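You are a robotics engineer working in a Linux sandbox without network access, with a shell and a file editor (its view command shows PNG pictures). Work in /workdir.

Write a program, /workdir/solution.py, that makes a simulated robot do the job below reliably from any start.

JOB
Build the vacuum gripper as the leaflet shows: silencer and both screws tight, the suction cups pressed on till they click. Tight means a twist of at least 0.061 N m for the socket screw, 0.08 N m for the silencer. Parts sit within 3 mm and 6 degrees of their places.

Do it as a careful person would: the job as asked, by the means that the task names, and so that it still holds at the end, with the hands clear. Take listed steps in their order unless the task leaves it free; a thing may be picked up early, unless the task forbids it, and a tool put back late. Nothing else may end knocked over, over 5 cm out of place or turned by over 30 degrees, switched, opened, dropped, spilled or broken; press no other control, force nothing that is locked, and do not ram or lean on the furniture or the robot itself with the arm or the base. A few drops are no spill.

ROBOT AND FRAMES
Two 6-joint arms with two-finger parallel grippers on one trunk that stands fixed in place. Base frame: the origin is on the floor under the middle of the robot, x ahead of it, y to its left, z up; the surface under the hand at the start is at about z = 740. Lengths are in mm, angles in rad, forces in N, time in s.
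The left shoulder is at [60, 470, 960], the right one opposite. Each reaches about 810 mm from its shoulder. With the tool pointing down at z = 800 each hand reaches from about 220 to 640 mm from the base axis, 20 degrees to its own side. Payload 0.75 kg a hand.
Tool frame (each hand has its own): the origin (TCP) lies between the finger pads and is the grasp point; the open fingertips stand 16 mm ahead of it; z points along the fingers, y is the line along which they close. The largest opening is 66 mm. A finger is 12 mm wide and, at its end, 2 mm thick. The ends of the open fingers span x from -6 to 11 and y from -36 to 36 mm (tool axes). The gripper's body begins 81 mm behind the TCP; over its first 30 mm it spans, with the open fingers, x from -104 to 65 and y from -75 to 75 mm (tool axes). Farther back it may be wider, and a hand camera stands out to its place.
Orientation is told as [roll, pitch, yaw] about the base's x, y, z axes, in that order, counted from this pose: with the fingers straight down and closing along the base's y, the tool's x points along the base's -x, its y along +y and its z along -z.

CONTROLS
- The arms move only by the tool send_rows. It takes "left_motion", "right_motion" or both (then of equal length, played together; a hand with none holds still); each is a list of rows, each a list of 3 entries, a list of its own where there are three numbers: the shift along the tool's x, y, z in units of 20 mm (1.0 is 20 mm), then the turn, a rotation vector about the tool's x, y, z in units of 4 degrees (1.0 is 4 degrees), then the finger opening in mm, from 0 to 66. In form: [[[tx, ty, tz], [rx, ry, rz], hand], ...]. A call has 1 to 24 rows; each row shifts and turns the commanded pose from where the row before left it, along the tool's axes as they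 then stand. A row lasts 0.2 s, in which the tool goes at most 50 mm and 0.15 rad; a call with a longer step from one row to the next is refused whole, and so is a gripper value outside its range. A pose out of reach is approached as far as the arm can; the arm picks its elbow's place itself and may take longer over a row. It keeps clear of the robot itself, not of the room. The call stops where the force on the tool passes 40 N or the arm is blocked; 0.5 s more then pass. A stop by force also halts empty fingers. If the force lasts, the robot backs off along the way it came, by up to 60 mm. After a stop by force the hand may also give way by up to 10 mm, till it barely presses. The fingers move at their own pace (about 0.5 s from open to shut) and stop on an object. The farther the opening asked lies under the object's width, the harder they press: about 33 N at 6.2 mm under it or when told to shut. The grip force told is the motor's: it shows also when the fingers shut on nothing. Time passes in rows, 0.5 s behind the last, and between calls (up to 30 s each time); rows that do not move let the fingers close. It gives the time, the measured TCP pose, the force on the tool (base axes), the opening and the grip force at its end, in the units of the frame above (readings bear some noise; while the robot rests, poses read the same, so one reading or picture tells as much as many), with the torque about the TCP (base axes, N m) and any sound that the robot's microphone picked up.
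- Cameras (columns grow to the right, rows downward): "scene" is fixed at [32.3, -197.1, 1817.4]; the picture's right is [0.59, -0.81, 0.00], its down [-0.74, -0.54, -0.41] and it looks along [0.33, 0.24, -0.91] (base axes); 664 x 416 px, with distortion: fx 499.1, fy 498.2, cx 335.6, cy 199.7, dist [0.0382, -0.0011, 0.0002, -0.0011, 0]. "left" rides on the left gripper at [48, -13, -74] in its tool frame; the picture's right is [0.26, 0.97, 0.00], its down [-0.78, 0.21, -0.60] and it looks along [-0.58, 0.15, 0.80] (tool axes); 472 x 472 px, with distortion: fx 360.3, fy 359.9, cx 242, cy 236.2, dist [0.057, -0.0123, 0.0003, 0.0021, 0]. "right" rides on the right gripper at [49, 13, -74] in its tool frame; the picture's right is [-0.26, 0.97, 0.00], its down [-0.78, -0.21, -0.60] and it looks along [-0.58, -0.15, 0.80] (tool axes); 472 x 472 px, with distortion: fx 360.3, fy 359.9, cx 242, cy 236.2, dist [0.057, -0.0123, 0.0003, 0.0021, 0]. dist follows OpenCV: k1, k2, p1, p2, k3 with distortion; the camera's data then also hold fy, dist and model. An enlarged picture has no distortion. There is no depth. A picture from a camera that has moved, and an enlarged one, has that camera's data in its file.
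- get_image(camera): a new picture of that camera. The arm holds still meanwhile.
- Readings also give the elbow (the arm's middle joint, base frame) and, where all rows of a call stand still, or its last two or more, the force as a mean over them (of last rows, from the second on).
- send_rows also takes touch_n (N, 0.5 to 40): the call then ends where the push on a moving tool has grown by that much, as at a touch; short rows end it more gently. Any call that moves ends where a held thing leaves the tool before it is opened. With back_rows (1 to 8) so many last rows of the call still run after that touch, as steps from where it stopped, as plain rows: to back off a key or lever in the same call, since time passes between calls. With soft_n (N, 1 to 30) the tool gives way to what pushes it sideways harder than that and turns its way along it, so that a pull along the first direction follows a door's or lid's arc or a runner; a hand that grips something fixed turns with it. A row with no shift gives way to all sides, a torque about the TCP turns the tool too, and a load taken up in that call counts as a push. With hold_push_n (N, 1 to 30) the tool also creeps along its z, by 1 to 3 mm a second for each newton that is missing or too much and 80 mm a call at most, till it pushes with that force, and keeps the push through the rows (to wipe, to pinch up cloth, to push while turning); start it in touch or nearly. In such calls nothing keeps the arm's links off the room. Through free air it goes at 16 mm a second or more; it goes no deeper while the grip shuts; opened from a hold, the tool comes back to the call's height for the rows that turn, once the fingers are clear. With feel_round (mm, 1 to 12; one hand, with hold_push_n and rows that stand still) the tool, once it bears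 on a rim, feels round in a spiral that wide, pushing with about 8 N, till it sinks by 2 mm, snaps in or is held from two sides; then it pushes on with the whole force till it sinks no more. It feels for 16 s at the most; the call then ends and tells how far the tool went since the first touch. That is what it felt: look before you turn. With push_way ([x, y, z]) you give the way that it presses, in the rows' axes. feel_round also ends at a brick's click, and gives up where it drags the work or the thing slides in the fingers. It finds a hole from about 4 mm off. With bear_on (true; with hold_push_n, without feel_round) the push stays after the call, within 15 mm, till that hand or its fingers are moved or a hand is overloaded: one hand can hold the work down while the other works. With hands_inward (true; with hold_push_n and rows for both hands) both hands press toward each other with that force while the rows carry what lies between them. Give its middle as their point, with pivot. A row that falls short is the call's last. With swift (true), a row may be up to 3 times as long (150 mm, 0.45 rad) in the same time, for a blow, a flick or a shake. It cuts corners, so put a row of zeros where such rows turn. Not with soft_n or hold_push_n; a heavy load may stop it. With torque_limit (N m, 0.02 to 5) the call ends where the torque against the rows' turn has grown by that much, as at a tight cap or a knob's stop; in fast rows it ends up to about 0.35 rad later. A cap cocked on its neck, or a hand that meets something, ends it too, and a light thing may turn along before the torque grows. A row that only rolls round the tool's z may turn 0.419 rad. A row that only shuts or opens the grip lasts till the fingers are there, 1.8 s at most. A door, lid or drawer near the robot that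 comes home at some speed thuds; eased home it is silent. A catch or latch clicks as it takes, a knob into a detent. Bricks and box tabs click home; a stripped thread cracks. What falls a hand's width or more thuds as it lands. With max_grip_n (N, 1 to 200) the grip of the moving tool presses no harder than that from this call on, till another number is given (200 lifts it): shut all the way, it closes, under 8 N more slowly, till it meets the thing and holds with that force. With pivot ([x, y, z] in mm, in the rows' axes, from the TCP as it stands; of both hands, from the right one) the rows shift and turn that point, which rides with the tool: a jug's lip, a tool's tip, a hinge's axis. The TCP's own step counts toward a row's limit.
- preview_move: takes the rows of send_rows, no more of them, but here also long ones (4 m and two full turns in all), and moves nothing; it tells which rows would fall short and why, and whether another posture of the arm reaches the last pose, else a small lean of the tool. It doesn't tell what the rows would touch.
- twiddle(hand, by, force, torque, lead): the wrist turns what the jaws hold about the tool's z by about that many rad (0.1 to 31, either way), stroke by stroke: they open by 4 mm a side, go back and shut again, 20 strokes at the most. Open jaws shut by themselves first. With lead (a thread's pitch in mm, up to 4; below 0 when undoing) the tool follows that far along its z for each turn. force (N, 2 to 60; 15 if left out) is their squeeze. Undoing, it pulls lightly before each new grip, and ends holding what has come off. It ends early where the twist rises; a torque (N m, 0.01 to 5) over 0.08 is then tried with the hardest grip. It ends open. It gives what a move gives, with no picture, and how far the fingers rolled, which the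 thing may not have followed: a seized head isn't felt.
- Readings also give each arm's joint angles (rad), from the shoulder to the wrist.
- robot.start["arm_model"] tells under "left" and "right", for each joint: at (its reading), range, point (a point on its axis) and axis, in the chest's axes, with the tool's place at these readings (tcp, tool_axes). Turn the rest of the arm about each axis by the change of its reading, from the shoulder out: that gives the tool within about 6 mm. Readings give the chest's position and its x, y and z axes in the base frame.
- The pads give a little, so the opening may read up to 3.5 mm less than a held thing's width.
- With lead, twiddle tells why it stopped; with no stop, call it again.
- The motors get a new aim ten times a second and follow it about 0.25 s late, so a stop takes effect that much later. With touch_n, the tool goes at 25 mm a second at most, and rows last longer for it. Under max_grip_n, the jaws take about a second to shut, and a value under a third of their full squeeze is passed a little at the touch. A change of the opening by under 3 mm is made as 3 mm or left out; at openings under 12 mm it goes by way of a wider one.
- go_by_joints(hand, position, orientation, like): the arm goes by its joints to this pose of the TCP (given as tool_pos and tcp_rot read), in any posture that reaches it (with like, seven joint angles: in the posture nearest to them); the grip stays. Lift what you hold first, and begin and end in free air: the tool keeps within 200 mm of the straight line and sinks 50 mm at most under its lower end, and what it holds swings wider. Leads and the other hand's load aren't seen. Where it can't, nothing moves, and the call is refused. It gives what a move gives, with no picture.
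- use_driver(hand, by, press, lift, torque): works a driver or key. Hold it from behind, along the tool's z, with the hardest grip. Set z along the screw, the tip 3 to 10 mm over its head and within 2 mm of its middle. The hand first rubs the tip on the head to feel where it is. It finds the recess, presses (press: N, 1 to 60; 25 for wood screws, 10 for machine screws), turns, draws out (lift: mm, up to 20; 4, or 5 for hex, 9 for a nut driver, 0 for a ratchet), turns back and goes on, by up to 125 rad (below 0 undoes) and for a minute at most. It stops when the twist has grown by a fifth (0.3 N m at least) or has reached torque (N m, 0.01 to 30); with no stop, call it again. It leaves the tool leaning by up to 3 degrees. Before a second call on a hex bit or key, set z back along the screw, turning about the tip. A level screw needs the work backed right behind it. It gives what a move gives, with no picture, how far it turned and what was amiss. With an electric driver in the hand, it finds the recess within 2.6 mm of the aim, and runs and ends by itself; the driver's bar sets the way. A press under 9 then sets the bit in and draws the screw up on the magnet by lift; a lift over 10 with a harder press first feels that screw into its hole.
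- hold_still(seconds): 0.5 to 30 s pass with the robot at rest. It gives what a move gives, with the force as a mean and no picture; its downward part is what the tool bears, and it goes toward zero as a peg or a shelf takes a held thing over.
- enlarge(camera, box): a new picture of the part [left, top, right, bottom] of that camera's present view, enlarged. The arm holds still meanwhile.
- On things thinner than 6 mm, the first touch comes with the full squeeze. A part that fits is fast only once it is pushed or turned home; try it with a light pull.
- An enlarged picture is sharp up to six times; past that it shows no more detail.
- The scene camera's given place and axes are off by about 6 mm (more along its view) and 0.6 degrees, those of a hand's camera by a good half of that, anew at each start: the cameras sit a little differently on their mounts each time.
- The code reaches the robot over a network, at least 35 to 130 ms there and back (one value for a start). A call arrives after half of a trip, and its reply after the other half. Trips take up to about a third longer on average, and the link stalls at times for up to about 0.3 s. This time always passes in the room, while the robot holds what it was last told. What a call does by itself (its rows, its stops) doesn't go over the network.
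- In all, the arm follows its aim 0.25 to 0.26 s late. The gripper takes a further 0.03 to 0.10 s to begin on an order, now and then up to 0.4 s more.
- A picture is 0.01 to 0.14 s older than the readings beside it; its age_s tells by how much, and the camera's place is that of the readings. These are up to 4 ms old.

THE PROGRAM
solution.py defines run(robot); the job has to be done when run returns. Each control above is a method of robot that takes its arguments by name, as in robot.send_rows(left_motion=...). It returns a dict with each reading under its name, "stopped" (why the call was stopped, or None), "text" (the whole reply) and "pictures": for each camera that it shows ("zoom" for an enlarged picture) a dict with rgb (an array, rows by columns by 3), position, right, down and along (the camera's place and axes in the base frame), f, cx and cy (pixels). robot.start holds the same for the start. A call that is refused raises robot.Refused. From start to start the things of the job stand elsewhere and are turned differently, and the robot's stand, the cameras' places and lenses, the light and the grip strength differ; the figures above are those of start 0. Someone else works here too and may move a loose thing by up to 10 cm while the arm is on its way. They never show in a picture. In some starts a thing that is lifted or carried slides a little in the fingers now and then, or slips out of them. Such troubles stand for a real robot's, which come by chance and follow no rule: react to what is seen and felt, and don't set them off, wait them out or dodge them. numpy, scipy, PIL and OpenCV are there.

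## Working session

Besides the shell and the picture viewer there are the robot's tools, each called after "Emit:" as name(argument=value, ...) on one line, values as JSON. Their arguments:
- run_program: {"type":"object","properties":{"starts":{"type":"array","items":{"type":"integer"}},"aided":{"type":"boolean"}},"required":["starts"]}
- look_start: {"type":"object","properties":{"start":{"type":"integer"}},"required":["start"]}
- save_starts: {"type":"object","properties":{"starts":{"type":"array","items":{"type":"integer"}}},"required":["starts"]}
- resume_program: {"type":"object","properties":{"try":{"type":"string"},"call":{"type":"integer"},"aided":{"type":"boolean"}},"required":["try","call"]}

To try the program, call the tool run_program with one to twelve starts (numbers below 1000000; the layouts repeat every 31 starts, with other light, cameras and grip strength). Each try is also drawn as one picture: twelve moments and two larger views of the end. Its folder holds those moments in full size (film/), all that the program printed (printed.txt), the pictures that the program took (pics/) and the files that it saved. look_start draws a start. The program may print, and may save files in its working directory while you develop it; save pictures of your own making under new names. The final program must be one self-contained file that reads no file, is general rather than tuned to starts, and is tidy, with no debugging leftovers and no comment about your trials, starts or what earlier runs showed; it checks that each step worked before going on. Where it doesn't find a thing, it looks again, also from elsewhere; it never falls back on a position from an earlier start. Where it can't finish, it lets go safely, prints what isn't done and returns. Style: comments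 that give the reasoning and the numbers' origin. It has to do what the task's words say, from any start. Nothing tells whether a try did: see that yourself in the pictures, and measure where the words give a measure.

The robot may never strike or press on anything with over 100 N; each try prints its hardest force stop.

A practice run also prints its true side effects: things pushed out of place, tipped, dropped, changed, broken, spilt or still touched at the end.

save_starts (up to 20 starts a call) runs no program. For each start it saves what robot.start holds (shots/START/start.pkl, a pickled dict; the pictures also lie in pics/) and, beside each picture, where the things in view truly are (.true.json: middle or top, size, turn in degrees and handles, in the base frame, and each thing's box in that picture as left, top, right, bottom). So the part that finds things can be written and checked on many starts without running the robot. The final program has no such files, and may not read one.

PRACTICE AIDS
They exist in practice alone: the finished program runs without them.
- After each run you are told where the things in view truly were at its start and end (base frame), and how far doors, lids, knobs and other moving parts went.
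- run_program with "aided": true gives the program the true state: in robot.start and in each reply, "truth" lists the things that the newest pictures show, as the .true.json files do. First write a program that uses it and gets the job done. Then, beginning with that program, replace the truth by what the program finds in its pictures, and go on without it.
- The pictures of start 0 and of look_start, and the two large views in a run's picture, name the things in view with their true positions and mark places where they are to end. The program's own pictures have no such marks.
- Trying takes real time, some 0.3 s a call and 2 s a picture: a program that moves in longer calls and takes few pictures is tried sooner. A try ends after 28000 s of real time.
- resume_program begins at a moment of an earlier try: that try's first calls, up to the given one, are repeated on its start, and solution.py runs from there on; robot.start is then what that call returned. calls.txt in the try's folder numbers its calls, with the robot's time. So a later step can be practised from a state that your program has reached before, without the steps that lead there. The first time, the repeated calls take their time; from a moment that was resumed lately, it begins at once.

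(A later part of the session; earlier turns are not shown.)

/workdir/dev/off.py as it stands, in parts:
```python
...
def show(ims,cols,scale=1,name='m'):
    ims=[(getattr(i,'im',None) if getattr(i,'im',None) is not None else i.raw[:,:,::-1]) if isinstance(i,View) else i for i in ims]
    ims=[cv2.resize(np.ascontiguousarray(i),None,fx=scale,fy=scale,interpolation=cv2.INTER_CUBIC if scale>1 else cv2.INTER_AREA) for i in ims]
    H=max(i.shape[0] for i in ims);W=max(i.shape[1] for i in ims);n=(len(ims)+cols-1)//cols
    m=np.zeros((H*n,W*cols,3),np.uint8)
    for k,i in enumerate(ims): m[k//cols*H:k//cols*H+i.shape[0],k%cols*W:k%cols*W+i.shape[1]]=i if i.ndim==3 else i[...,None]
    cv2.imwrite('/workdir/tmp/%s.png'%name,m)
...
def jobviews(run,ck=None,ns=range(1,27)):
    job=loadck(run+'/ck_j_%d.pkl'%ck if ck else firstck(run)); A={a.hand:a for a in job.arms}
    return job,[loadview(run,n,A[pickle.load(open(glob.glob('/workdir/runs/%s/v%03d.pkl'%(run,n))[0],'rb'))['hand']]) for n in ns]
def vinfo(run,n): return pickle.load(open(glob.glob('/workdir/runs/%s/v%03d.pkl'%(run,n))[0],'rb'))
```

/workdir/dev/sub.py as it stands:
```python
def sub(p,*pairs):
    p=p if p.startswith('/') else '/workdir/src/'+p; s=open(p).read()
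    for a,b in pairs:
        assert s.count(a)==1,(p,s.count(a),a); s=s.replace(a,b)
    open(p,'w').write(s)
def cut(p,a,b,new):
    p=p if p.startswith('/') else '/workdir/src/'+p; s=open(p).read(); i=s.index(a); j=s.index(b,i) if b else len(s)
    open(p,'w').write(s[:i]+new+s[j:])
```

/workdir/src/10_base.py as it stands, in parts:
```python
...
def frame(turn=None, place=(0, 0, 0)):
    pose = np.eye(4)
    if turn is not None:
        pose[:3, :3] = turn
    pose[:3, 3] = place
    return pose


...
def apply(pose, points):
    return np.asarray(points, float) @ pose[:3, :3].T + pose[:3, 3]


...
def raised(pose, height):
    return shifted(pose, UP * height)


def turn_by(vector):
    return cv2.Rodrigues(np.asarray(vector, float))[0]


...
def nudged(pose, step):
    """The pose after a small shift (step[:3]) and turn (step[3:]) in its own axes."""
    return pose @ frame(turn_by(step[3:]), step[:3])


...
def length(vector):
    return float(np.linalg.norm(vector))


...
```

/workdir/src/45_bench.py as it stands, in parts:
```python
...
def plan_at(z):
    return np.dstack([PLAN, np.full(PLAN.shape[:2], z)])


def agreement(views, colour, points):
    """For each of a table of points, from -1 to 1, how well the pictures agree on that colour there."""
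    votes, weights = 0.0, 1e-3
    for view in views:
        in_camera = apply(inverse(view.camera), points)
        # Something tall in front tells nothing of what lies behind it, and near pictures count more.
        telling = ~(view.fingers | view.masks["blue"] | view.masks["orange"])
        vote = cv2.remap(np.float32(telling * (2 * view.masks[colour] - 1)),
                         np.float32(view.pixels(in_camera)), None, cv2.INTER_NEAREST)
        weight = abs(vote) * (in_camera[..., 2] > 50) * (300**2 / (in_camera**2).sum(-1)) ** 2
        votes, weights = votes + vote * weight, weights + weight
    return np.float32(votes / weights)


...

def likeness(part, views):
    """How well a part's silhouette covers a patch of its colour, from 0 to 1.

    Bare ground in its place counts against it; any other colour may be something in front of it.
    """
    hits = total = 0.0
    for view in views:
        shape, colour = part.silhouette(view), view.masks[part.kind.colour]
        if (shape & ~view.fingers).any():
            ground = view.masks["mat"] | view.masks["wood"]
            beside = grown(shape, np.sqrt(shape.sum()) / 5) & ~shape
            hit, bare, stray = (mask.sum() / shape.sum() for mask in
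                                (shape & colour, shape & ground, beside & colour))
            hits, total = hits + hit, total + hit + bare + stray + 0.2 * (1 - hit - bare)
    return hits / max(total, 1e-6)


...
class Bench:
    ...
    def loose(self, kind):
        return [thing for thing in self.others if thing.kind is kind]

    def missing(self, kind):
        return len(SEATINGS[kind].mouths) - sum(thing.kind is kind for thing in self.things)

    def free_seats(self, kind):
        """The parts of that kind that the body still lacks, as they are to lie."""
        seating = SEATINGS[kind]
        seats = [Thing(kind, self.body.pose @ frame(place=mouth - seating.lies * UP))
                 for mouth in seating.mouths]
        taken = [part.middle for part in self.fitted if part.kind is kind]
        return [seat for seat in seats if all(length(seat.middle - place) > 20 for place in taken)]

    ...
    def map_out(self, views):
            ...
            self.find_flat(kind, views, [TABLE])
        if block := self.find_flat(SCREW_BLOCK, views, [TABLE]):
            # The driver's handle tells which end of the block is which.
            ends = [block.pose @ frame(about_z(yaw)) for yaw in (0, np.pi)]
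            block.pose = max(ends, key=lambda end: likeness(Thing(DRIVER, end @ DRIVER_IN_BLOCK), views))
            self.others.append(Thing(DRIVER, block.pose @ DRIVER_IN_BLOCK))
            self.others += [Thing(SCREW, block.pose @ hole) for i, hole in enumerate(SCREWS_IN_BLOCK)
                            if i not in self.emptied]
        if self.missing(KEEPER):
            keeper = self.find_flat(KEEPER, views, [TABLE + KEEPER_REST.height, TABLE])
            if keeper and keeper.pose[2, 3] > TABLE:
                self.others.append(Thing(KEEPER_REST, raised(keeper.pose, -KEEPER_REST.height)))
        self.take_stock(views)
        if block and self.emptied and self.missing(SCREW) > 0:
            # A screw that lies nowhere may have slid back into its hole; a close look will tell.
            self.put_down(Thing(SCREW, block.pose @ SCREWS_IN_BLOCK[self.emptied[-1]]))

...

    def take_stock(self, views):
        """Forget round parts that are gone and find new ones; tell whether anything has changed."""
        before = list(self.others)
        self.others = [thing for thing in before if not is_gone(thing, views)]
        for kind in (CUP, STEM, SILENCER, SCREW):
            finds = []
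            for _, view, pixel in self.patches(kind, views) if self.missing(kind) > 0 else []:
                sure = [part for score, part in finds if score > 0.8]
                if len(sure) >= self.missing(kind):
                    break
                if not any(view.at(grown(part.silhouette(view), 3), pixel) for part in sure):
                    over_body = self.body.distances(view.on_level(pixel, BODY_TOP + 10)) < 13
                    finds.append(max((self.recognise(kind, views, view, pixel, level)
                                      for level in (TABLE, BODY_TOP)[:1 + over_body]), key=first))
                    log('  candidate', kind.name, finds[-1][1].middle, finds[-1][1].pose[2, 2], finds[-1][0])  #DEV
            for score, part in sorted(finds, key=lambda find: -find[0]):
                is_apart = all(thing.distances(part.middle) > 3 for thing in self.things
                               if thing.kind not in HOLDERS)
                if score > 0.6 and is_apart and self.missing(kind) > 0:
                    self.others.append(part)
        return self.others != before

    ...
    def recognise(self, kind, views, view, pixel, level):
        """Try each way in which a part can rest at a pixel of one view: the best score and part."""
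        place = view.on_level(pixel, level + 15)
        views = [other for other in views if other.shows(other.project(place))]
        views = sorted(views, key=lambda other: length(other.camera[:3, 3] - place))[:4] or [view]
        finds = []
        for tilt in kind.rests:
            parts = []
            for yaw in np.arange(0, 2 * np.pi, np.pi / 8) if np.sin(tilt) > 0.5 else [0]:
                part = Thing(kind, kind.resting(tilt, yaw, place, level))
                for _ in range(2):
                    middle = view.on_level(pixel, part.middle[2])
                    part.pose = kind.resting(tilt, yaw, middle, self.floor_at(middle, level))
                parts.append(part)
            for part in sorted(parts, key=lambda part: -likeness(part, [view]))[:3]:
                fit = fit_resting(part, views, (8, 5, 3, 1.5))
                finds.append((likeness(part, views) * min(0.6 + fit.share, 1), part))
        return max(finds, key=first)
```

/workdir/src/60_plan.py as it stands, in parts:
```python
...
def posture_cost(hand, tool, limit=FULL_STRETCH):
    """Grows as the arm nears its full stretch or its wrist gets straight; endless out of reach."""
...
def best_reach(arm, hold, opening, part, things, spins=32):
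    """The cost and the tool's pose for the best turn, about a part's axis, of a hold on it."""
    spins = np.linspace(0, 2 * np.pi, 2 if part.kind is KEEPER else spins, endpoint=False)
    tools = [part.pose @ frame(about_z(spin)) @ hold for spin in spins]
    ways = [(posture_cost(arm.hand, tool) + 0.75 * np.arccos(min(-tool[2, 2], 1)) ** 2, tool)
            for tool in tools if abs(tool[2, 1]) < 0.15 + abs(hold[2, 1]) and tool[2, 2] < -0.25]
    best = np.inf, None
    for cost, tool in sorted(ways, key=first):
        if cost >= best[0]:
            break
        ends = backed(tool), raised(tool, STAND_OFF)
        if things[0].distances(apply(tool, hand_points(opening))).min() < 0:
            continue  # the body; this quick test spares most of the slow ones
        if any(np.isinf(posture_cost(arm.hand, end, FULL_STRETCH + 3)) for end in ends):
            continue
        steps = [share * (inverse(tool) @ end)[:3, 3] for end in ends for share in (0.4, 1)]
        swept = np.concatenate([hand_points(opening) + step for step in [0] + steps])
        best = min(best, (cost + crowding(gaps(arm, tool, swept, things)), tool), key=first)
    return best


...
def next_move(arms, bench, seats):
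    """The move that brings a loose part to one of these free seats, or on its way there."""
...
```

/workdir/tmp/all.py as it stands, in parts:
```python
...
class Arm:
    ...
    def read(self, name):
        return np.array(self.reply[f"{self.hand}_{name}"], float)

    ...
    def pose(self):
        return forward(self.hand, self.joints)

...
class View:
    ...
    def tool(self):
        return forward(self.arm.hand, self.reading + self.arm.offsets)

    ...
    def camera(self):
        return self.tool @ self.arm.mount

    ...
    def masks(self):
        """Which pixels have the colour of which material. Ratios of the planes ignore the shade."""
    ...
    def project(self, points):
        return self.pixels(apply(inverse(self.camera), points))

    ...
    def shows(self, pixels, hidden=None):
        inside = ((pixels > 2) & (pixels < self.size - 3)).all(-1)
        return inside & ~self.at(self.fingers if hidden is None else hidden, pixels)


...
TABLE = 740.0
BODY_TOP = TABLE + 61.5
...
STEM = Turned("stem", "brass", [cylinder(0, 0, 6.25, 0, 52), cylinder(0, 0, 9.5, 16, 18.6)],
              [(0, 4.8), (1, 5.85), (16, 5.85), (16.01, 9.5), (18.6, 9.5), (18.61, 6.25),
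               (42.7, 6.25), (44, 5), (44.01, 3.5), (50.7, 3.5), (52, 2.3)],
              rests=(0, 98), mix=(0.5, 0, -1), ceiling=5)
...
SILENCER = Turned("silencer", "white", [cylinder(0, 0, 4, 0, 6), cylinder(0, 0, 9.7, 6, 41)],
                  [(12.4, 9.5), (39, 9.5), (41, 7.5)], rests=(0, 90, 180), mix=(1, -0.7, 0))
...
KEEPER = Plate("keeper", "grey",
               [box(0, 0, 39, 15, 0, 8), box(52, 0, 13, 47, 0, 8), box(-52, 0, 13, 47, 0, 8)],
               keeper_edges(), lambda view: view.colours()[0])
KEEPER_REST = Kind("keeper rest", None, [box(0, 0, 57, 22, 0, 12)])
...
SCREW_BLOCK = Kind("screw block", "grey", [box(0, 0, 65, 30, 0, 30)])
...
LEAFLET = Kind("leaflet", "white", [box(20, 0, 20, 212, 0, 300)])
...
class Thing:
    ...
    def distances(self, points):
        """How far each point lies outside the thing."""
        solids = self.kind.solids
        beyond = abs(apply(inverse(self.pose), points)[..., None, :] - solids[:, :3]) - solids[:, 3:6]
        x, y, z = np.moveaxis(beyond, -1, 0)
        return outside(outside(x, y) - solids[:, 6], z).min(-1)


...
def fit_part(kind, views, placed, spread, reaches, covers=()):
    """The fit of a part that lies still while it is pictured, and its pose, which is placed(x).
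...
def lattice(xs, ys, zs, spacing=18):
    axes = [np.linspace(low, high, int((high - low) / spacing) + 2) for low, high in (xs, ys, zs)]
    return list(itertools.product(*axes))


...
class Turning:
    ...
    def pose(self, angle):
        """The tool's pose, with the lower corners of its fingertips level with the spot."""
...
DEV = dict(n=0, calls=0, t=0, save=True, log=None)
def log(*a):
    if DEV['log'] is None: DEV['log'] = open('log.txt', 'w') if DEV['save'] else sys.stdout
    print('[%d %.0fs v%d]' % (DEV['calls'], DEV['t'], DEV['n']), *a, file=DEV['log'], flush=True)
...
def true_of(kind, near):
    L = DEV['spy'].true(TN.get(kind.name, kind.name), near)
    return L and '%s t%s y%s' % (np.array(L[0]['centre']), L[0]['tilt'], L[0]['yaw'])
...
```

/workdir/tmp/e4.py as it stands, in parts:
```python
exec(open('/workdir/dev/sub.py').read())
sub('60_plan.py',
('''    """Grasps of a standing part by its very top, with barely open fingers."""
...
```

View /workdir/tmp/m.png

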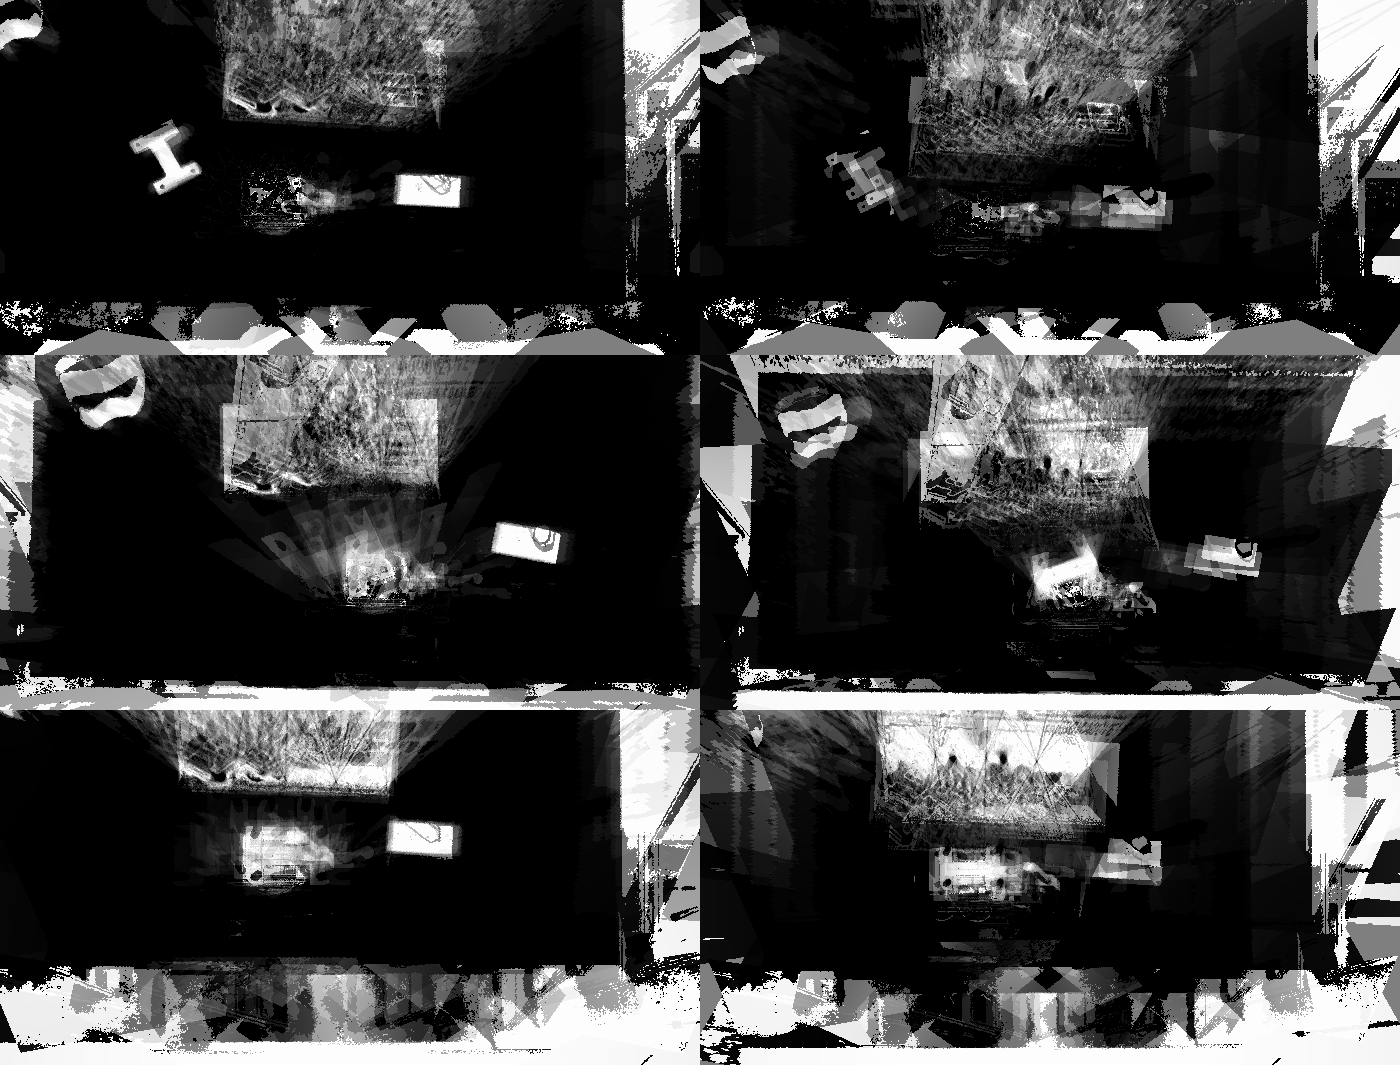

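```bash
cd /workdir; grep -m2 "] keeper" runs/033_start125/log.txt; sed -n 1,110p src/10_base.py | grep -n "^def \|^import\|^from"; cat > tmp/e.py <<'E'
exec(open('/workdir/dev/sub.py').read())
sub('45_bench.py',
('''def agreement(views, colour, points):
    """For each of a table of points, from -1 to 1, how well the pictures agree on that colour there."""
''','''def agreement(views, colour, points, screens=("blue", "orange")):
    """For each of a table of points, from -1 to 1, how well the pictures agree on that colour there.

    Tall things in front, in the colours of screens, tell nothing; near pictures count more.
    """
'''),
('''        # Something tall in front tells nothing of what lies behind it, and near pictures count more.
        telling = ~(view.fingers | view.masks["blue"] | view.masks["orange"])
''','''        telling = ~np.any([view.fingers] + [view.masks[screen] for screen in screens], 0)
'''),
('''    def take_stock(self, views):''','''    def find_fallen_keeper(self, views):
        """Find a keeper that leans on something: breed random poses that cover grey and little else."""
        spots = np.concatenate([plan_at(z)[::3, ::3] for z in np.arange(TABLE + 8, BODY_TOP + 60, 8)])
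        spots = spots[agreement(views, "grey", spots, ()) > 0.3]
        spots = spots[np.min([thing.distances(spots) for thing in self.things], 0) > 0]
        spots = [spot for spot in spots if cv2.pointPolygonTest(self.border, spot[:2], False) > 0]
        if not spots:
            return
        points = np.array(lattice((-80, 80), (-62, 62), (7, 7), 11))[::2]
        inside = Thing(KEEPER, frame()).distances(points) < 0
        weights = np.where(inside, 0.5 / inside.sum(), -0.5 / (~inside).sum())
        chance, count = np.random.default_rng(0), 6000
        turns = Rotation.from_euler("zxz", chance.uniform(0, (7, 1.2, 7), (count, 3)))
        places = chance.choice(spots, count) - turns.apply(chance.choice(points[inside], count))
        for step in np.geomspace(12, 1, 14):
            spread = places[:, None] + points @ turns.inv().as_matrix()
            scores = agreement(views, "grey", spread, ()) @ weights
            best = np.repeat(np.argsort(-scores)[:100], 15)
            keeper = Thing(KEEPER, frame(turns[best[0]].as_matrix(), places[best[0]]))
            log('  fallen', scores.max(), keeper.middle, keeper.pose[:3, 2])  #DEV
            changes = chance.normal(0, step, (len(best), 6)) * chance.uniform(0, 1, (len(best), 1))
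            turns, places = turns[best] * Rotation.from_rotvec(changes[:, 3:] / 50), places[best] + changes[:, :3]
        near = nearest_views(views, keeper.middle)
        fit, keeper.pose = fit_part(KEEPER, near, lambda x: keeper.pose @ frame(turn_by(x[3:]), x[:3]),
                                    (5, 5, 5, 0.1, 0.1, 0.1), (8, 5, 3, 1.5), self.things)
        log('fallen keeper', len(spots), scores.max(), fit.share, fit.count, likeness(keeper, near), keeper.middle, keeper.pose[:3, 2], true_of(KEEPER, keeper.middle))  #DEV
        if fit.share > 0.5 and scores.max() > 0.4:
            self.others.append(keeper)

    def take_stock(self, views):'''),
('''        views = [other for other in views if other.shows(other.project(place))]
        views = sorted(views, key=lambda other: length(other.camera[:3, 3] - place))[:4] or [view]
''','''        views = nearest_views(views, place) or [view]
'''),
('''def likeness(part, views):''','''def nearest_views(views, place):
    views = [view for view in views if view.shows(view.project(place))]
    return sorted(views, key=lambda view: length(view.camera[:3, 3] - place))[:4]


def likeness(part, views):'''))
E
python3 tmp/e.py; cat > tmp/t42.py <<'E'
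exec(open('/workdir/dev/off.py').read())
ims=[]
for r,ck,n0 in ((125,378,85),(130,318,57),(154,456,64)):
    run='033_start%d'%r; job,V=jobviews(run,ck,range(n0,n0+26)); b=job.bench
    t0=time.time(); b.find_fallen_keeper(V); print(time.time()-t0)
E
OMP_NUM_THREADS=1 python3 tmp/t42.py | cut -c12-
```

```text
[57 80s v26] keeper 0.7758368
[226 328s v62] keeper 0.75367856
5:import contextlib
6:import functools
7:import itertools
9:import cv2
10:import numpy as np
11:from scipy import ndimage
12:from scipy.optimize import least_squares, linear_sum_assignment
13:from scipy.spatial.transform import Rotation
27:def first(pair):
31:def frame(turn=None, place=(0, 0, 0)):
39:def inverse(pose):
43:def apply(pose, points):
47:def shifted(pose, by):
51:def raised(pose, height):
55:def turn_by(vector):
59:def turn_vector(turn):
63:def nudged(pose, step):
68:def about_y(angle):
73:def about_z(angle):
78:def length(vector):
82:def unit(vectors):
87:def angle_between(a, b):
91:def bearing(vector):
95:def turn_onto(a, b):
100:def between(a, b, share):
106:def tool_turn(heading, tilt):
0]   fallen 0.5600249502213194 [ 471.53 -151.96  767.94] [-0.02  0.03  1.  ]
0]   fallen 0.5812282044501338 [ 471.74 -153.24  767.3 ] [-0.01  0.04  1.  ]
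0]   fallen 0.686178835312131 [545.76 366.03 754.61] [0.18 0.07 0.98]
0]   fallen 0.792070551978441 [540.71 366.19 756.52] [ 0.22 -0.04  0.97]
0]   fallen 0.8605798050501123 [547.92 366.86 752.99] [0.15 0.05 0.99]
0]   fallen 0.871968784769116 [545.42 367.78 752.95] [ 0.2  -0.02  0.98]
0]   fallen 0.8931045801429128 [546.16 367.16 754.54] [0.14 0.11 0.98]
0]   fallen 0.9038370422951811 [547.73 366.42 752.73] [0.15 0.06 0.99]
0]   fallen 0.9044243573622259 [545.55 367.69 752.89] [0.15 0.02 0.99]
0]   fallen 0.9100102842569369 [544.8  367.36 753.81] [0.17 0.03 0.98]
0]   fallen 0.9109282121297206 [546.5  367.24 754.  ] [0.14 0.08 0.99]
0]   fallen 0.9137496621910114 [547.11 367.98 753.24] [0.14 0.06 0.99]
0]   fallen 0.9166588988859912 [547.2  368.08 753.21] [0.14 0.06 0.99]
0]   fallen 0.9170611731238194 [547.22 368.07 753.22] [0.14 0.06 0.99]
0] fallen keeper 7875 0.9170611731238194 0.8476190476190476 712 0.9199330213467058 [544.85 367.58 753.91] [0.14 0.08 0.99] []
794556
]   fallen 0.44014417681515816 [ 467.05 -335.38  778.31] [ 0.1  -0.92  0.37]
]   fallen 0.5631116812939647 [433.45 -25.86 835.04] [-0.47 -0.04  0.88]
]   fallen 0.7863483803468412 [424.   -27.49 832.4 ] [-0.59 -0.19  0.79]
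]   fallen 0.7956313299250093 [425.87 -27.77 832.28] [-0.57 -0.18  0.8 ]
]   fallen 0.8394004532154901 [427.13 -31.2  831.12] [-0.53 -0.22  0.82]
]   fallen 0.8493971970800713 [428.89 -31.83 830.43] [-0.54 -0.19  0.82]
]   fallen 0.8608538412539339 [428.56 -31.33 832.75] [-0.54 -0.17  0.82]
]   fallen 0.882071713401269 [427.88 -31.32 829.66] [-0.49 -0.17  0.85]
]   fallen 0.8822764805575773 [427.88 -31.32 829.66] [-0.49 -0.17  0.85]
]   fallen 0.8857053156661316 [428.12 -31.07 831.13] [-0.44 -0.17  0.88]
]   fallen 0.8954615234707792 [428.79 -31.21 830.83] [-0.47 -0.16  0.87]
]   fallen 0.8966919851243949 [428.83 -31.17 830.98] [-0.48 -0.17  0.86]
]   fallen 0.8987634853585751 [428.97 -31.29 830.82] [-0.47 -0.16  0.87]
]   fallen 0.9021373435479447 [428.87 -31.27 830.8 ] [-0.48 -0.18  0.86]
] fallen keeper 30557 0.9021373435479447 0.7429305912596401 867 0.8867429292324784 [426.13 -31.79 830.69] [-0.49 -0.18  0.85] []
5808105
]   fallen 0.5752410839840367 [ 577.62 -147.58  776.34] [-0.23 -0.16  0.96]
]   fallen 0.5899815870185177 [ 578.81 -144.59  776.97] [-0.24 -0.2   0.95]
]   fallen 0.6358246043366946 [547.91 153.24 809.69] [-0.17  0.02  0.99]
]   fallen 0.7157346177380534 [548.86 150.   807.77] [-0.05  0.07  1.  ]
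]   fallen 0.7310041419476865 [551.04 149.65 803.59] [-0.08  0.05  1.  ]
]   fallen 0.746822838345857 [551.04 150.15 802.49] [-0.08  0.04  1.  ]
]   fallen 0.7615697399088024 [552.47 150.23 802.62] [-0.05  0.03  1.  ]
]   fallen 0.7685272594331765 [554.03 150.46 802.34] [-0.04 -0.02  1.  ]
]   fallen 0.7740636635870622 [554.77 150.56 802.72] [-0.06 -0.03  1.  ]
]   fallen 0.7784831307408913 [553.5  148.95 801.38] [ 0.01 -0.01  1.  ]
]   fallen 0.7834097011772042 [554.71 150.22 802.87] [-0.06 -0.02  1.  ]
]   fallen 0.7831654340879133 [554.8  150.08 802.41] [-0.06 -0.02  1.  ]
]   fallen 0.7865957151637738 [554.85 149.96 802.21] [-0.05 -0.01  1.  ]
]   fallen 0.7874531000376698 [554.87 149.95 802.22] [-0.05 -0.01  1.  ]
] fallen keeper 18262 0.7874531000376698 0.47305389221556887 395 0.8490017069319551 [549.01 151.04 808.65] [0.02 0.01 1.  ] []
238281
```

```bash
cd /workdir; cat > tmp/e.py <<'E'
exec(open('/workdir/dev/sub.py').read())
cut('45_bench.py','    def find_fallen_keeper(','    def take_stock(','''    def find_fallen_keeper(self, views):
        """Find a keeper that has slipped out and leans on something, or has dropped into its seat."""
        spots = np.concatenate([plan_at(z)[::3, ::3] for z in np.arange(TABLE + 8, BODY_TOP + 60, 8)])
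        spots = spots[agreement(views, KEEPER.colour, spots, ()) > 0.3]
        for thing in self.loose(SCREW_BLOCK) + self.loose(LEAFLET):
            spots = spots[thing.distances(spots) > 25]
        spots = [spot for spot in spots if cv2.pointPolygonTest(self.border, spot[:2], False) > 0]
        score, start = bred_pose(KEEPER, views, spots) if spots else (0, None)
        log('fallen keeper', len(spots), score, start[:3, 3])  #DEV
        if score > 0.67:
            _, pose = fit_part(KEEPER, nearest_views(views, start[:3, 3]), lambda x: nudged(start, x),
                               (5, 5, 5, 0.1, 0.1, 0.1), (8, 5, 3, 1.5), self.things)
            keeper, seat = Thing(KEEPER, pose), self.free_seats(KEEPER)[0]
            log('  at', keeper.middle, pose[:3, 2], true_of(KEEPER, keeper.middle), seat.distances(keeper.points).max())  #DEV
            if seat.distances(keeper.points).max() < 3.5:
                self.fitted.append(seat)
            else:
                self.others.append(keeper)

''')
sub('45_bench.py',
('''def nearest_views(''','''def bred_pose(kind, views, spots, count=6000):
    """The pose in space at which a plate best covers its colour and little else; first its score.

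    The search begins with random poses through some spots, and varies the best ones ever less.
    """
    points = np.array(lattice((-80, 80), (-62, 62), (kind.height - 1,) * 2, 11))[::2]
    inside = Thing(kind, frame()).distances(points) < 0
    weights = np.where(inside, 0.5 / inside.sum(), -0.5 / (~inside).sum())
    chance = np.random.default_rng()
    turns = Rotation.from_euler("zxz", chance.uniform(0, (2 * np.pi, 1.2, 2 * np.pi), (count, 3)))
    places = chance.choice(spots, count) - turns.apply(chance.choice(points[inside], count))
    for step in np.geomspace(14, 1, 14):
        scores = agreement(views, kind.colour, places[:, None] + points @ turns.inv().as_matrix(), ()) @ weights
        best = np.repeat(np.argsort(-scores)[:100], 15)
        pose = frame(turns[best[0]].as_matrix(), places[best[0]])
        shifts, swings = chance.normal(0, step, (2, len(best), 3)) * chance.uniform(0, 1, (len(best), 1))
        turns, places = turns[best] * Rotation.from_rotvec(swings / 50), places[best] + shifts
    return scores.max(), pose


def nearest_views('''),
('''            if keeper and keeper.pose[2, 3] > TABLE:
                self.others.append(Thing(KEEPER_REST, raised(keeper.pose, -KEEPER_REST.height)))
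''','''            if not keeper:
                self.find_fallen_keeper(views)
            elif keeper.pose[2, 3] > TABLE:
                self.others.append(Thing(KEEPER_REST, raised(keeper.pose, -KEEPER_REST.height)))
'''))
sub('60_plan.py',('''            for tool in tools if abs(tool[2, 1]) < 0.15 + abs(hold[2, 1]) and tool[2, 2] < -0.25]''',
'''            for tool in tools if abs(tool[2, 1]) < slope and tool[2, 2] < -0.25]'''),
('''    ways = [(posture_cost(arm.hand, tool) + 0.75''','''    slope = 1 if part.kind is KEEPER else 0.15 + abs(hold[2, 1])  # that the closing line may have
    ways = [(posture_cost(arm.hand, tool) + 0.75'''))
E
python3 tmp/e.py; sed -n 63,66p src/10_base.py; cat > tmp/t42.py <<'E'
exec(open('/workdir/dev/off.py').read())
if len(sys.argv)<2:
  for r,ck,n0 in ((125,378,85),(130,318,57),(154,456,64)):
    for k in range(3):
      run='033_start%d'%r; job,V=jobviews(run,ck,range(n0+26*k,n0+26+26*k)); b=job.bench
      b.find_fallen_keeper(V)
      if b.free_seats(KEEPER):
        try: next_move(job.arms,b,b.free_seats(KEEPER))
        except Trouble as e: print(e)
else:
  for run in sorted(glob.glob('/workdir/runs/'+sys.argv[1])):
    run=run.split('/')[-1]; job,V=jobviews(run); b=job.bench; k=b.loose(KEEPER)[0]; b.others.remove(k); print(run,k.middle); b.find_fallen_keeper(V)
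E
OMP_NUM_THREADS=1 python3 tmp/t42.py > tmp/a.txt & OMP_NUM_THREADS=1 python3 tmp/t42.py '031*' > tmp/b.txt; wait; cat tmp/a.txt tmp/b.txt | sed 's/^\[[^]]*\]//'
```

```text
def nudged(pose, step):
    """The pose after a small shift (step[:3]) and turn (step[3:]) in its own axes."""
    return pose @ frame(turn_by(step[3:]), step[:3])

 fallen keeper 6499 0.9155775182544849 [546.22 368.05 749.47]
   at [544.85 367.58 753.91] [0.14 0.08 0.99] [] 249.71813086660222
 MOVE keeper left [545. 368. 754.] -> [447. 148. 808.]  w 30 cost 0.8 pick 2/503 [0.  1.  0.7] put 8/492 [ 0.1  1.  -1. ]
 fallen keeper 7438 0.9197506077822533 [545.65 367.25 749.19]
   at [544.71 367.7  754.3 ] [0.14 0.08 0.99] [] 249.68825664258426
 MOVE keeper left [545. 368. 754.] -> [447. 148. 808.]  w 30 cost 0.8 pick 2/503 [0.  1.  0.7] put 8/492 [ 0.1  1.  -1. ]
 fallen keeper 7595 0.9142580329342996 [544.64 367.47 750.22]
   at [544.99 367.97 753.79] [0.15 0.07 0.99] [] 250.12329916684573
 MOVE keeper left [545. 368. 754.] -> [447. 148. 808.]  w 30 cost 0.8 pick 2/504 [0.  1.  0.7] put 8/492 [ 0.1  1.  -1. ]
 fallen keeper 26645 0.9010311914414906 [430.75 -31.19 828.94]
   at [426.12 -31.78 830.69] [-0.49 -0.18  0.85] [] 66.15334485532817
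 MOVE keeper right [426. -32. 831.] -> [397. -53. 808.]  w 26 cost 4.5 pick 24/549 [-0.3  1.  -2.3] put 8/468 [-0.1  0.9  1. ]
 fallen keeper 20292 0.8937038818424616 [430.69 -30.78 827.87]
   at [426.2  -32.02 830.6 ] [-0.5  -0.18  0.85] [] 66.02427044877821
 MOVE keeper right [426. -32. 831.] -> [397. -53. 808.]  w 26 cost 4.6 pick 24/549 [-0.3  1.  -2.3] put 8/468 [-0.1  0.9  1. ]
 fallen keeper 21480 0.9018393843862655 [430.8  -30.91 827.87]
   at [426.17 -32.09 830.4 ] [-0.5  -0.18  0.85] [] 65.89246375255762
 MOVE keeper right [426. -32. 830.] -> [397. -53. 808.]  w 26 cost 4.6 pick 24/549 [-0.3  1.  -2.3] put 8/468 [-0.1  0.9  1. ]
 fallen keeper 12450 0.7855201957415924 [553.79 151.04 798.61]
   at [549.02 151.05 808.68] [0.02 0.01 1.  ] [] 1.841746407623873
 fallen keeper 11591 0.7896703946114693 [554.61 151.64 797.51]
   at [549.02 151.03 808.36] [0.01 0.01 1.  ] [] 1.5032973963164078
 fallen keeper 11779 0.7908409555836975 [553.33 151.96 796.48]
   at [548.77 151.05 808.67] [0.01 0.01 1.  ] [] 1.596301742834561
031_start100 [408. 344. 756.]
 fallen keeper 26279 0.9180451110961871 [409.92 344.43 749.82]
   at [407.96 344.64 755.02] [-0.  0.  1.] [] 254.3126718939243
031_start101 [506. 268. 756.]
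 fallen keeper 29796 0.9547330392717577 [507.83 267.95 751.31]
   at [505.92 267.16 755.99] [-0.  0.  1.] [] 298.2046717876993
031_start102 [560. 146. 756.]
 fallen keeper 12300 0.8727365041436914 [559.62 145.22 753.44]
   at [560.58 145.69 755.31] [-0. -0.  1.] [] 169.68101215379508
031_start103 [410. 168. 756.]
 fallen keeper 18370 0.9572233950975928 [411.53 168.87 749.67]
   at [410.8  168.68 754.86] [-0.  0.  1.] [] 277.21053441807385
031_start104 [418. 136. 756.]
 fallen keeper 15614 0.9440967075073637 [418.26 135.9  748.45]
   at [417.72 136.2  755.04] [ 0. -0.  1.] [] 246.11730930840164
031_start105 [524. 170. 756.]
 fallen keeper 21080 0.9063438114408102 [523.98 169.23 752.72]
   at [524.35 169.21 755.78] [0. 0. 1.] [] 186.31530843837442
031_start106 [608. 210. 756.]
 fallen keeper 24987 0.9446674079508395 [611.82 210.54 749.15]
   at [608.67 210.7  755.17] [0. 0. 1.] [] 247.36819182407007
031_start107 [560.  76. 756.]
 fallen keeper 11881 0.9353980578473762 [559.19  75.89 752.44]
   at [560.78  76.3  755.52] [0. 0. 1.] [] 203.22707555904714
031_start108 [586. 282. 756.]
 fallen keeper 10130 0.9352542129730144 [586.23 282.18 749.56]
   at [586.1  282.51 755.8 ] [-0.  0.  1.] [] 254.08804972052712
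031_start109 [556. 180. 756.]
 fallen keeper 13296 0.9367716378993816 [559.81 181.39 748.71]
   at [557.29 180.55 754.33] [0. 0. 1.] [] 290.9946938728942
031_start110 [556. 232. 756.]
 fallen keeper 21206 0.9456170448118837 [557.7  230.93 751.05]
   at [557.14 231.   756.03] [ 0. -0.  1.] [] 264.4139082888319
031_start111 [410.  96. 756.]
 fallen keeper 23918 0.9440551116315832 [408.71  96.04 749.07]
   at [410.22  96.59 754.73] [-0.  0.  1.] [] 255.60571303453798
```

```bash
cd /workdir; cat > tmp/t43.py <<'E'
exec(open('/workdir/dev/off.py').read())
import re
R={}
for d in sorted(glob.glob('/workdir/runs/03[0-3]*start*')):
    if not os.path.exists(d+'/log.txt'): continue
    run=d.split('/')[-1]; S=[(int(a),int(b)) for a,b in re.findall(r'\[(\d+) \d+s v(\d+)\] leaflet',open(d+'/log.txt').read())]
    cks=sorted(int(f.split('_')[-1][:-4]) for f in glob.glob(d+'/ck_j_*'))
    for call,v in S[:3]:
        ck=max([c for c in cks if c<=call]); job,V=jobviews(run,ck,range(v-25,v+1)); b=job.bench; fitted=b.fitted; b.fitted=[]
        for k in (SILENCER,STEM):
            if k is STEM and any(p.kind is KEEPER for p in fitted): continue
            for s in b.free_seats(k):
                has=any(p.kind is k and length(p.middle-s.middle)<10 for p in fitted)
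                R.setdefault((k.name,has),[]).append((round(likeness(s,nearest_views(V,s.middle)),2),run,v))
for k,v in R.items(): v.sort(); print(k,len(v),v[:3],v[len(v)//2][0],v[-3:])
E
OMP_NUM_THREADS=1 python3 tmp/t43.py; for r in 129 133; do grep -A40 "INJECT screw" runs/033_start$r/log.txt | grep "candidate\|MOVE\|TROUBLE\|INJ" | cut -c1-150|head -14; echo; done; cat tmp/t34.py
```

```text
('silencer', False) 53 [(np.float64(0.0), '030_start34', 26), (np.float64(0.0), '030_start37', 26), (np.float64(0.0), '030_start49', 26)] 0.01 [(np.float64(0.12), '033_start154', 26), (np.float64(0.12), '033_start185', 26), (np.float64(0.14), '030_start54', 26)]
('stem', False) 234 [(np.float64(0.0), '030_start34', 26), (np.float64(0.0), '030_start34', 26), (np.float64(0.0), '030_start34', 26)] 0.0 [(np.float64(0.1), '033_start124', 62), (np.float64(0.14), '030_start37', 26), (np.float64(0.16), '033_start130', 26)]
('silencer', True) 30 [(np.float64(0.81), '033_start125', 62), (np.float64(0.82), '033_start125', 110), (np.float64(0.83), '030_start61', 112)] 0.85 [(np.float64(0.9), '033_start127', 98), (np.float64(0.91), '033_start130', 82), (np.float64(0.91), '033_start130', 108)]
('stem', True) 54 [(np.float64(0.3), '033_start130', 82), (np.float64(0.3), '033_start130', 108), (np.float64(0.61), '033_start154', 89)] 0.78 [(np.float64(0.81), '033_start132', 110), (np.float64(0.83), '033_start127', 98), (np.float64(0.84), '033_start127', 98)]
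[423 634s v118] INJECT screw 9 28
[424 638s v118] TROUBLE injected drop
[480 710s v144]   candidate suction cup [489.36 245.16 753.84] 1.0 0.978267096922088
[480 710s v144]   candidate suction cup [372.89 220.32 753.46] 1.0 0.9835247295244246
[480 710s v144]   candidate suction cup [527.55  18.9  753.97] 1.0 0.9691974562016373
[480 710s v144]   candidate suction cup [320.71 -15.38 753.42] 1.0 0.9802001159755093
[480 710s v144]   candidate screw [395.99 146.89 743.62] 0.052335956242943966 0.38064135770624624
[480 710s v144]   candidate screw [404.87 117.65 743.52] 0.052335956242943966 0.19779334070202453
[480 710s v144]   candidate screw [442.64  90.97 743.52] 0.052335956242943966 0.2989720587205033
[480 710s v144]   candidate screw [398.77 140.55 743.52] 0.052335956242943966 0.37076558771674295
[480 710s v144]   candidate screw [395.94 146.96 743.64] 0.052335956242943966 0.38054381525967684
[480 710s v144]   candidate screw [395.54 146.75 743.63] 0.052335956242943966 0.3579488153727496
[480 710s v144]   candidate screw [396.57 149.31 743.51] 0.052335956242943966 0.38987565227002147
[480 710s v144]   candidate screw [390.71  77.24 820.55] 1.0 0.45537552834377365

[659 1030s v192] INJECT screw 9 30
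[660 1034s v192] TROUBLE injected drop
[716 1112s v218]   candidate suction cup [ 574.21 -139.    754.02] -1.0 0.6368923968580054
[716 1112s v218]   candidate suction cup [389.27  26.14 753.77] 1.0 0.971217593794378
[716 1112s v218]   candidate suction cup [355.62 -27.72 753.84] 1.0 0.9873753838313545
[716 1112s v218]   candidate suction cup [ 565.96 -142.17  754.04] 1.0 0.9549399712486021
[716 1112s v218]   candidate suction cup [ 500.53 -152.9   754.01] -1.0 0.6259999078076576
[716 1112s v218]   candidate suction cup [ 493.9  -156.77  753.73] 1.0 0.9712427015980358
[716 1112s v218]   candidate screw [454.31  10.49 743.62] 0.052335956242943966 0.3396025994725374
[716 1112s v218]   candidate screw [452.9  -15.18 743.6 ] 0.052335956242943966 0.41418383809058784
[716 1112s v218]   candidate screw [465.02 -29.71 743.49] 0.052335956242943966 0.23300002656466626
[716 1112s v218]   candidate screw [500.4   43.94 743.5 ] 0.052335956242943966 0.20294814152282037
[716 1112s v218]   candidate screw [511.69 -66.14 743.52] 0.052335956242943966 0.33436279599703705
[716 1112s v218]   candidate screw [442.05  -1.61 820.44] -1.0 0.17616353911393406

exec(open('/workdir/dev/off.py').read())
trace_fit=lambda *a:None
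L=[]
def log(*a):
    if a[0]=='  candidate': L.append((round(a[4],2),tuple(a[2].round().astype(int).tolist()),round(a[3],1)))
for run,ck,ns in (('029_start30',497,range(100,126)),('029_start30',379,[64]),('030_start37',320,range(67,93)),('030_start37',378,range(95,121))):
  for col in ('grey','steel'):
    SCREW.colour=col
    job,V=jobviews(run,ck,ns); b=job.bench; b.others=[t for t in b.others if t.kind is not SCREW or t.middle[2]>760]
    if b.missing(SCREW)<=0: b.others.remove(b.loose(SCREW)[-1])
    L.clear(); t=time.time(); b.take_stock(V)
    print(run,col,'%.0fs'%(time.time()-t),len(L),[(float(a),b,float(c)) for a,b,c in sorted(L)[::-1][:7]])
```

```bash
cd /workdir; cat > tmp/e.py <<'E'
exec(open('/workdir/dev/sub.py').read())
sub('45_bench.py',
('''        if self.missing(KEEPER):
''','''        # A part that slips out right above its seat may well drop into it.
        self.fitted += [seat for kind in (SILENCER, STEM) for seat in self.free_seats(kind)
                        if likeness(seat, nearest_views(views, seat.middle)) > 0.7]
        if self.missing(KEEPER):
'''))
E
python3 tmp/e.py; cat > tmp/t44.py <<'E'
exec(open('/workdir/dev/off.py').read())
ims=[]
for r,ck,n1,p in ((129,480,144,(526,-26,743)),(133,716,218,(578,-237,759))):
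    run='033_start%d'%r; job,V=jobviews(run,ck,range(n1-25,n1+1)); b=job.bench; p=np.array(p,float)
    print([t for n in range(n1-25,n1) for t in vinfo(run,n)['truth'] if 'screw' in t['name'] and length(t['centre']-p)<5][:1])
    W=sorted([v for v in V if v.shows(v.project(p))],key=lambda v:length(v.camera[:3,3]-p))[:8]
    print([(v.n,round(length(v.camera[:3,3]-p))) for v in W])
    rows=[[],[]]
    for v in W:
        c=v.project(p); M=np.float32([[1,0,30-c[0]],[0,1,30-c[1]]])
        rows[0].append(cv2.warpAffine(v.raw[:,:,::-1],M,(60,60))); rows[1].append(cv2.warpAffine(np.uint8(v.masks['steel'])*255,M,(60,60)))
    for row in rows: ims+=row+[row[0]*0]*(8-len(row))
show(ims,8,3)
E
OMP_NUM_THREADS=1 python3 tmp/t44.py; grep "candidate screw" runs/033_start129/log.txt | grep "^.480" | cut -c30-120 | awk '{print}' | grep "\[5[123]"; echo;  grep "candidate screw" runs/033_start133/log.txt | grep "^.716" | cut -c30-120 | grep "\[5[6789]"
```

```text
crew [521.29 -28.33 743.36] 0.052335956242943966 0.5819050941133109
crew [519.32 -24.12 743.24] 0.052335956242943966 0.447963683570124
crew [521.24 -28.32 743.37] 0.052335956242943966 0.5832529981631936
crew [521.26 -28.24 743.36] 0.052335956242943966 0.5775003149115435
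crew [521.23 -28.29 743.37] 0.052335956242943966 0.5769587329593413
crew [529.09 -44.26 743.55] 0.052335956242943966 0.3266867839755257
crew [527.74 -41.73 743.56] 0.052335956242943966 0.3470397456406852
crew [521.1  -27.81 743.32] 0.052335956242943966 0.5768992499358155
crew [525.31 -35.56 743.43] 0.052335956242943966 0.4031254629066255
crew [521.23 -28.32 743.37] 0.052335956242943966 0.5803758688998688
crew [519.39 -24.2  743.24] 0.052335956242943966 0.4507722127607927
crew [521.21 -28.24 743.36] 0.052335956242943966 0.5746095693698745
crew [527.89 -41.45 743.45] 0.052335956242943966 0.35433070048481796
crew [528.96 -44.1  743.53] 0.052335956242943966 0.32898316940089867
crew [521.23 -28.32 743.37] 0.052335956242943966 0.5803758688998689
Traceback (most recent call last):
  File "/workdir/tmp/t44.py", line 4, in <module>
    run='033_start%d'%r; job,V=jobviews(run,ck,range(n1-25,n1+1)); b=job.bench; p=np.array(p,float)
                               ~~~~~~~~^^^^^^^^^^^^^^^^^^^^^^^^^^
  File "<string>", line 34, in jobviews
  File "<string>", line 24, in loadck
IndexError: list index out of range
```

View /workdir/tmp/m.png

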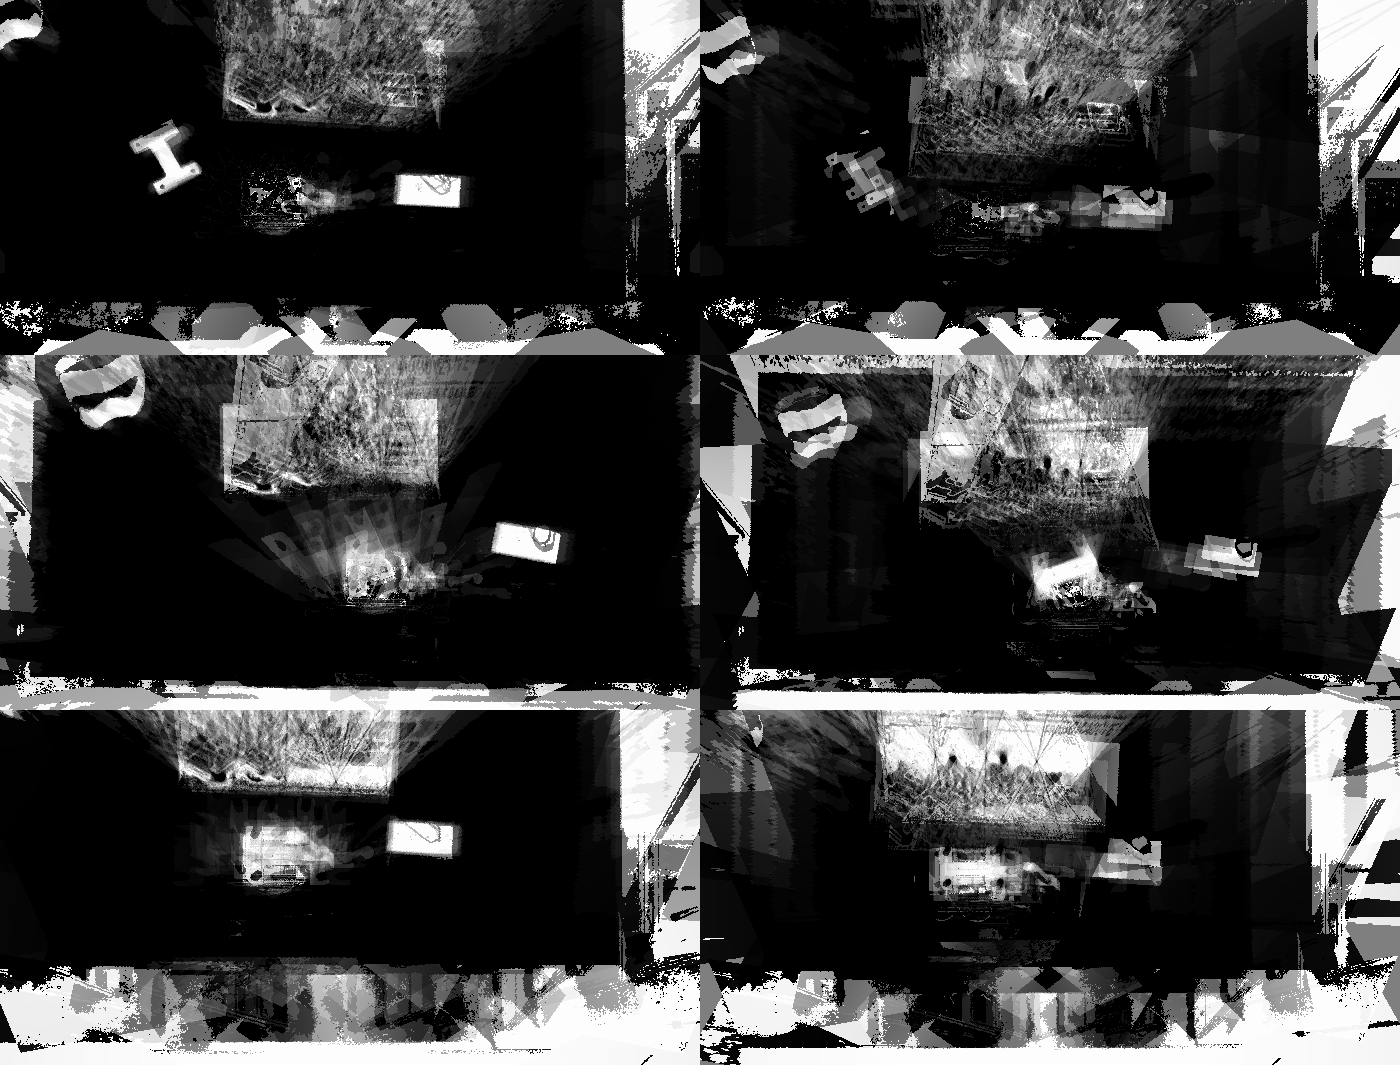

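```bash
cd /workdir; cat >> dev/off.py <<'E'
def surveys(run):
    """(job, views) for each look around of a run"""
    import re
    d='/workdir/runs/'+run; cks=sorted(int(f.split('_')[-1][:-4]) for f in glob.glob(d+'/ck_j_*'))
    return [(max(c for c in cks if c<=int(a)),range(int(v)-25,int(v)+1)) for a,v in re.findall(r'\[(\d+) \d+s v(\d+)\] leaflet',open(d+'/log.txt').read())]
E
sed -i 's/job,V=jobviews(run,ck,range(n1-25,n1+1))/job,V=jobviews(run,*[s for s in surveys(run) if s[1][-1]==n1][0])/' tmp/t44.py;  OMP_NUM_THREADS=1 python3 tmp/t44.py
```

```text
[{'name': 'socket screw', 'centre': [526.0, -26.0, 743.0], 'size': [8.0, 8.0, 38.0], 'yaw': -143.0, 'tilt': 86, 'foot_top_z': [737.0, 749.0]}]
[(131, 411), (134, 416), (121, 420), (142, 424), (143, 454), (133, 476), (127, 504), (132, 518)]
[{'name': 'socket screw', 'centre': [578.0, -237.0, 759.0], 'size': [8.0, 8.0, 38.0], 'yaw': -90.0, 'tilt': 180, 'foot_top_z': [740.0, 778.0]}]
[(208, 400), (207, 418), (216, 465), (212, 496), (205, 500), (201, 584), (202, 588), (193, 653)]
```

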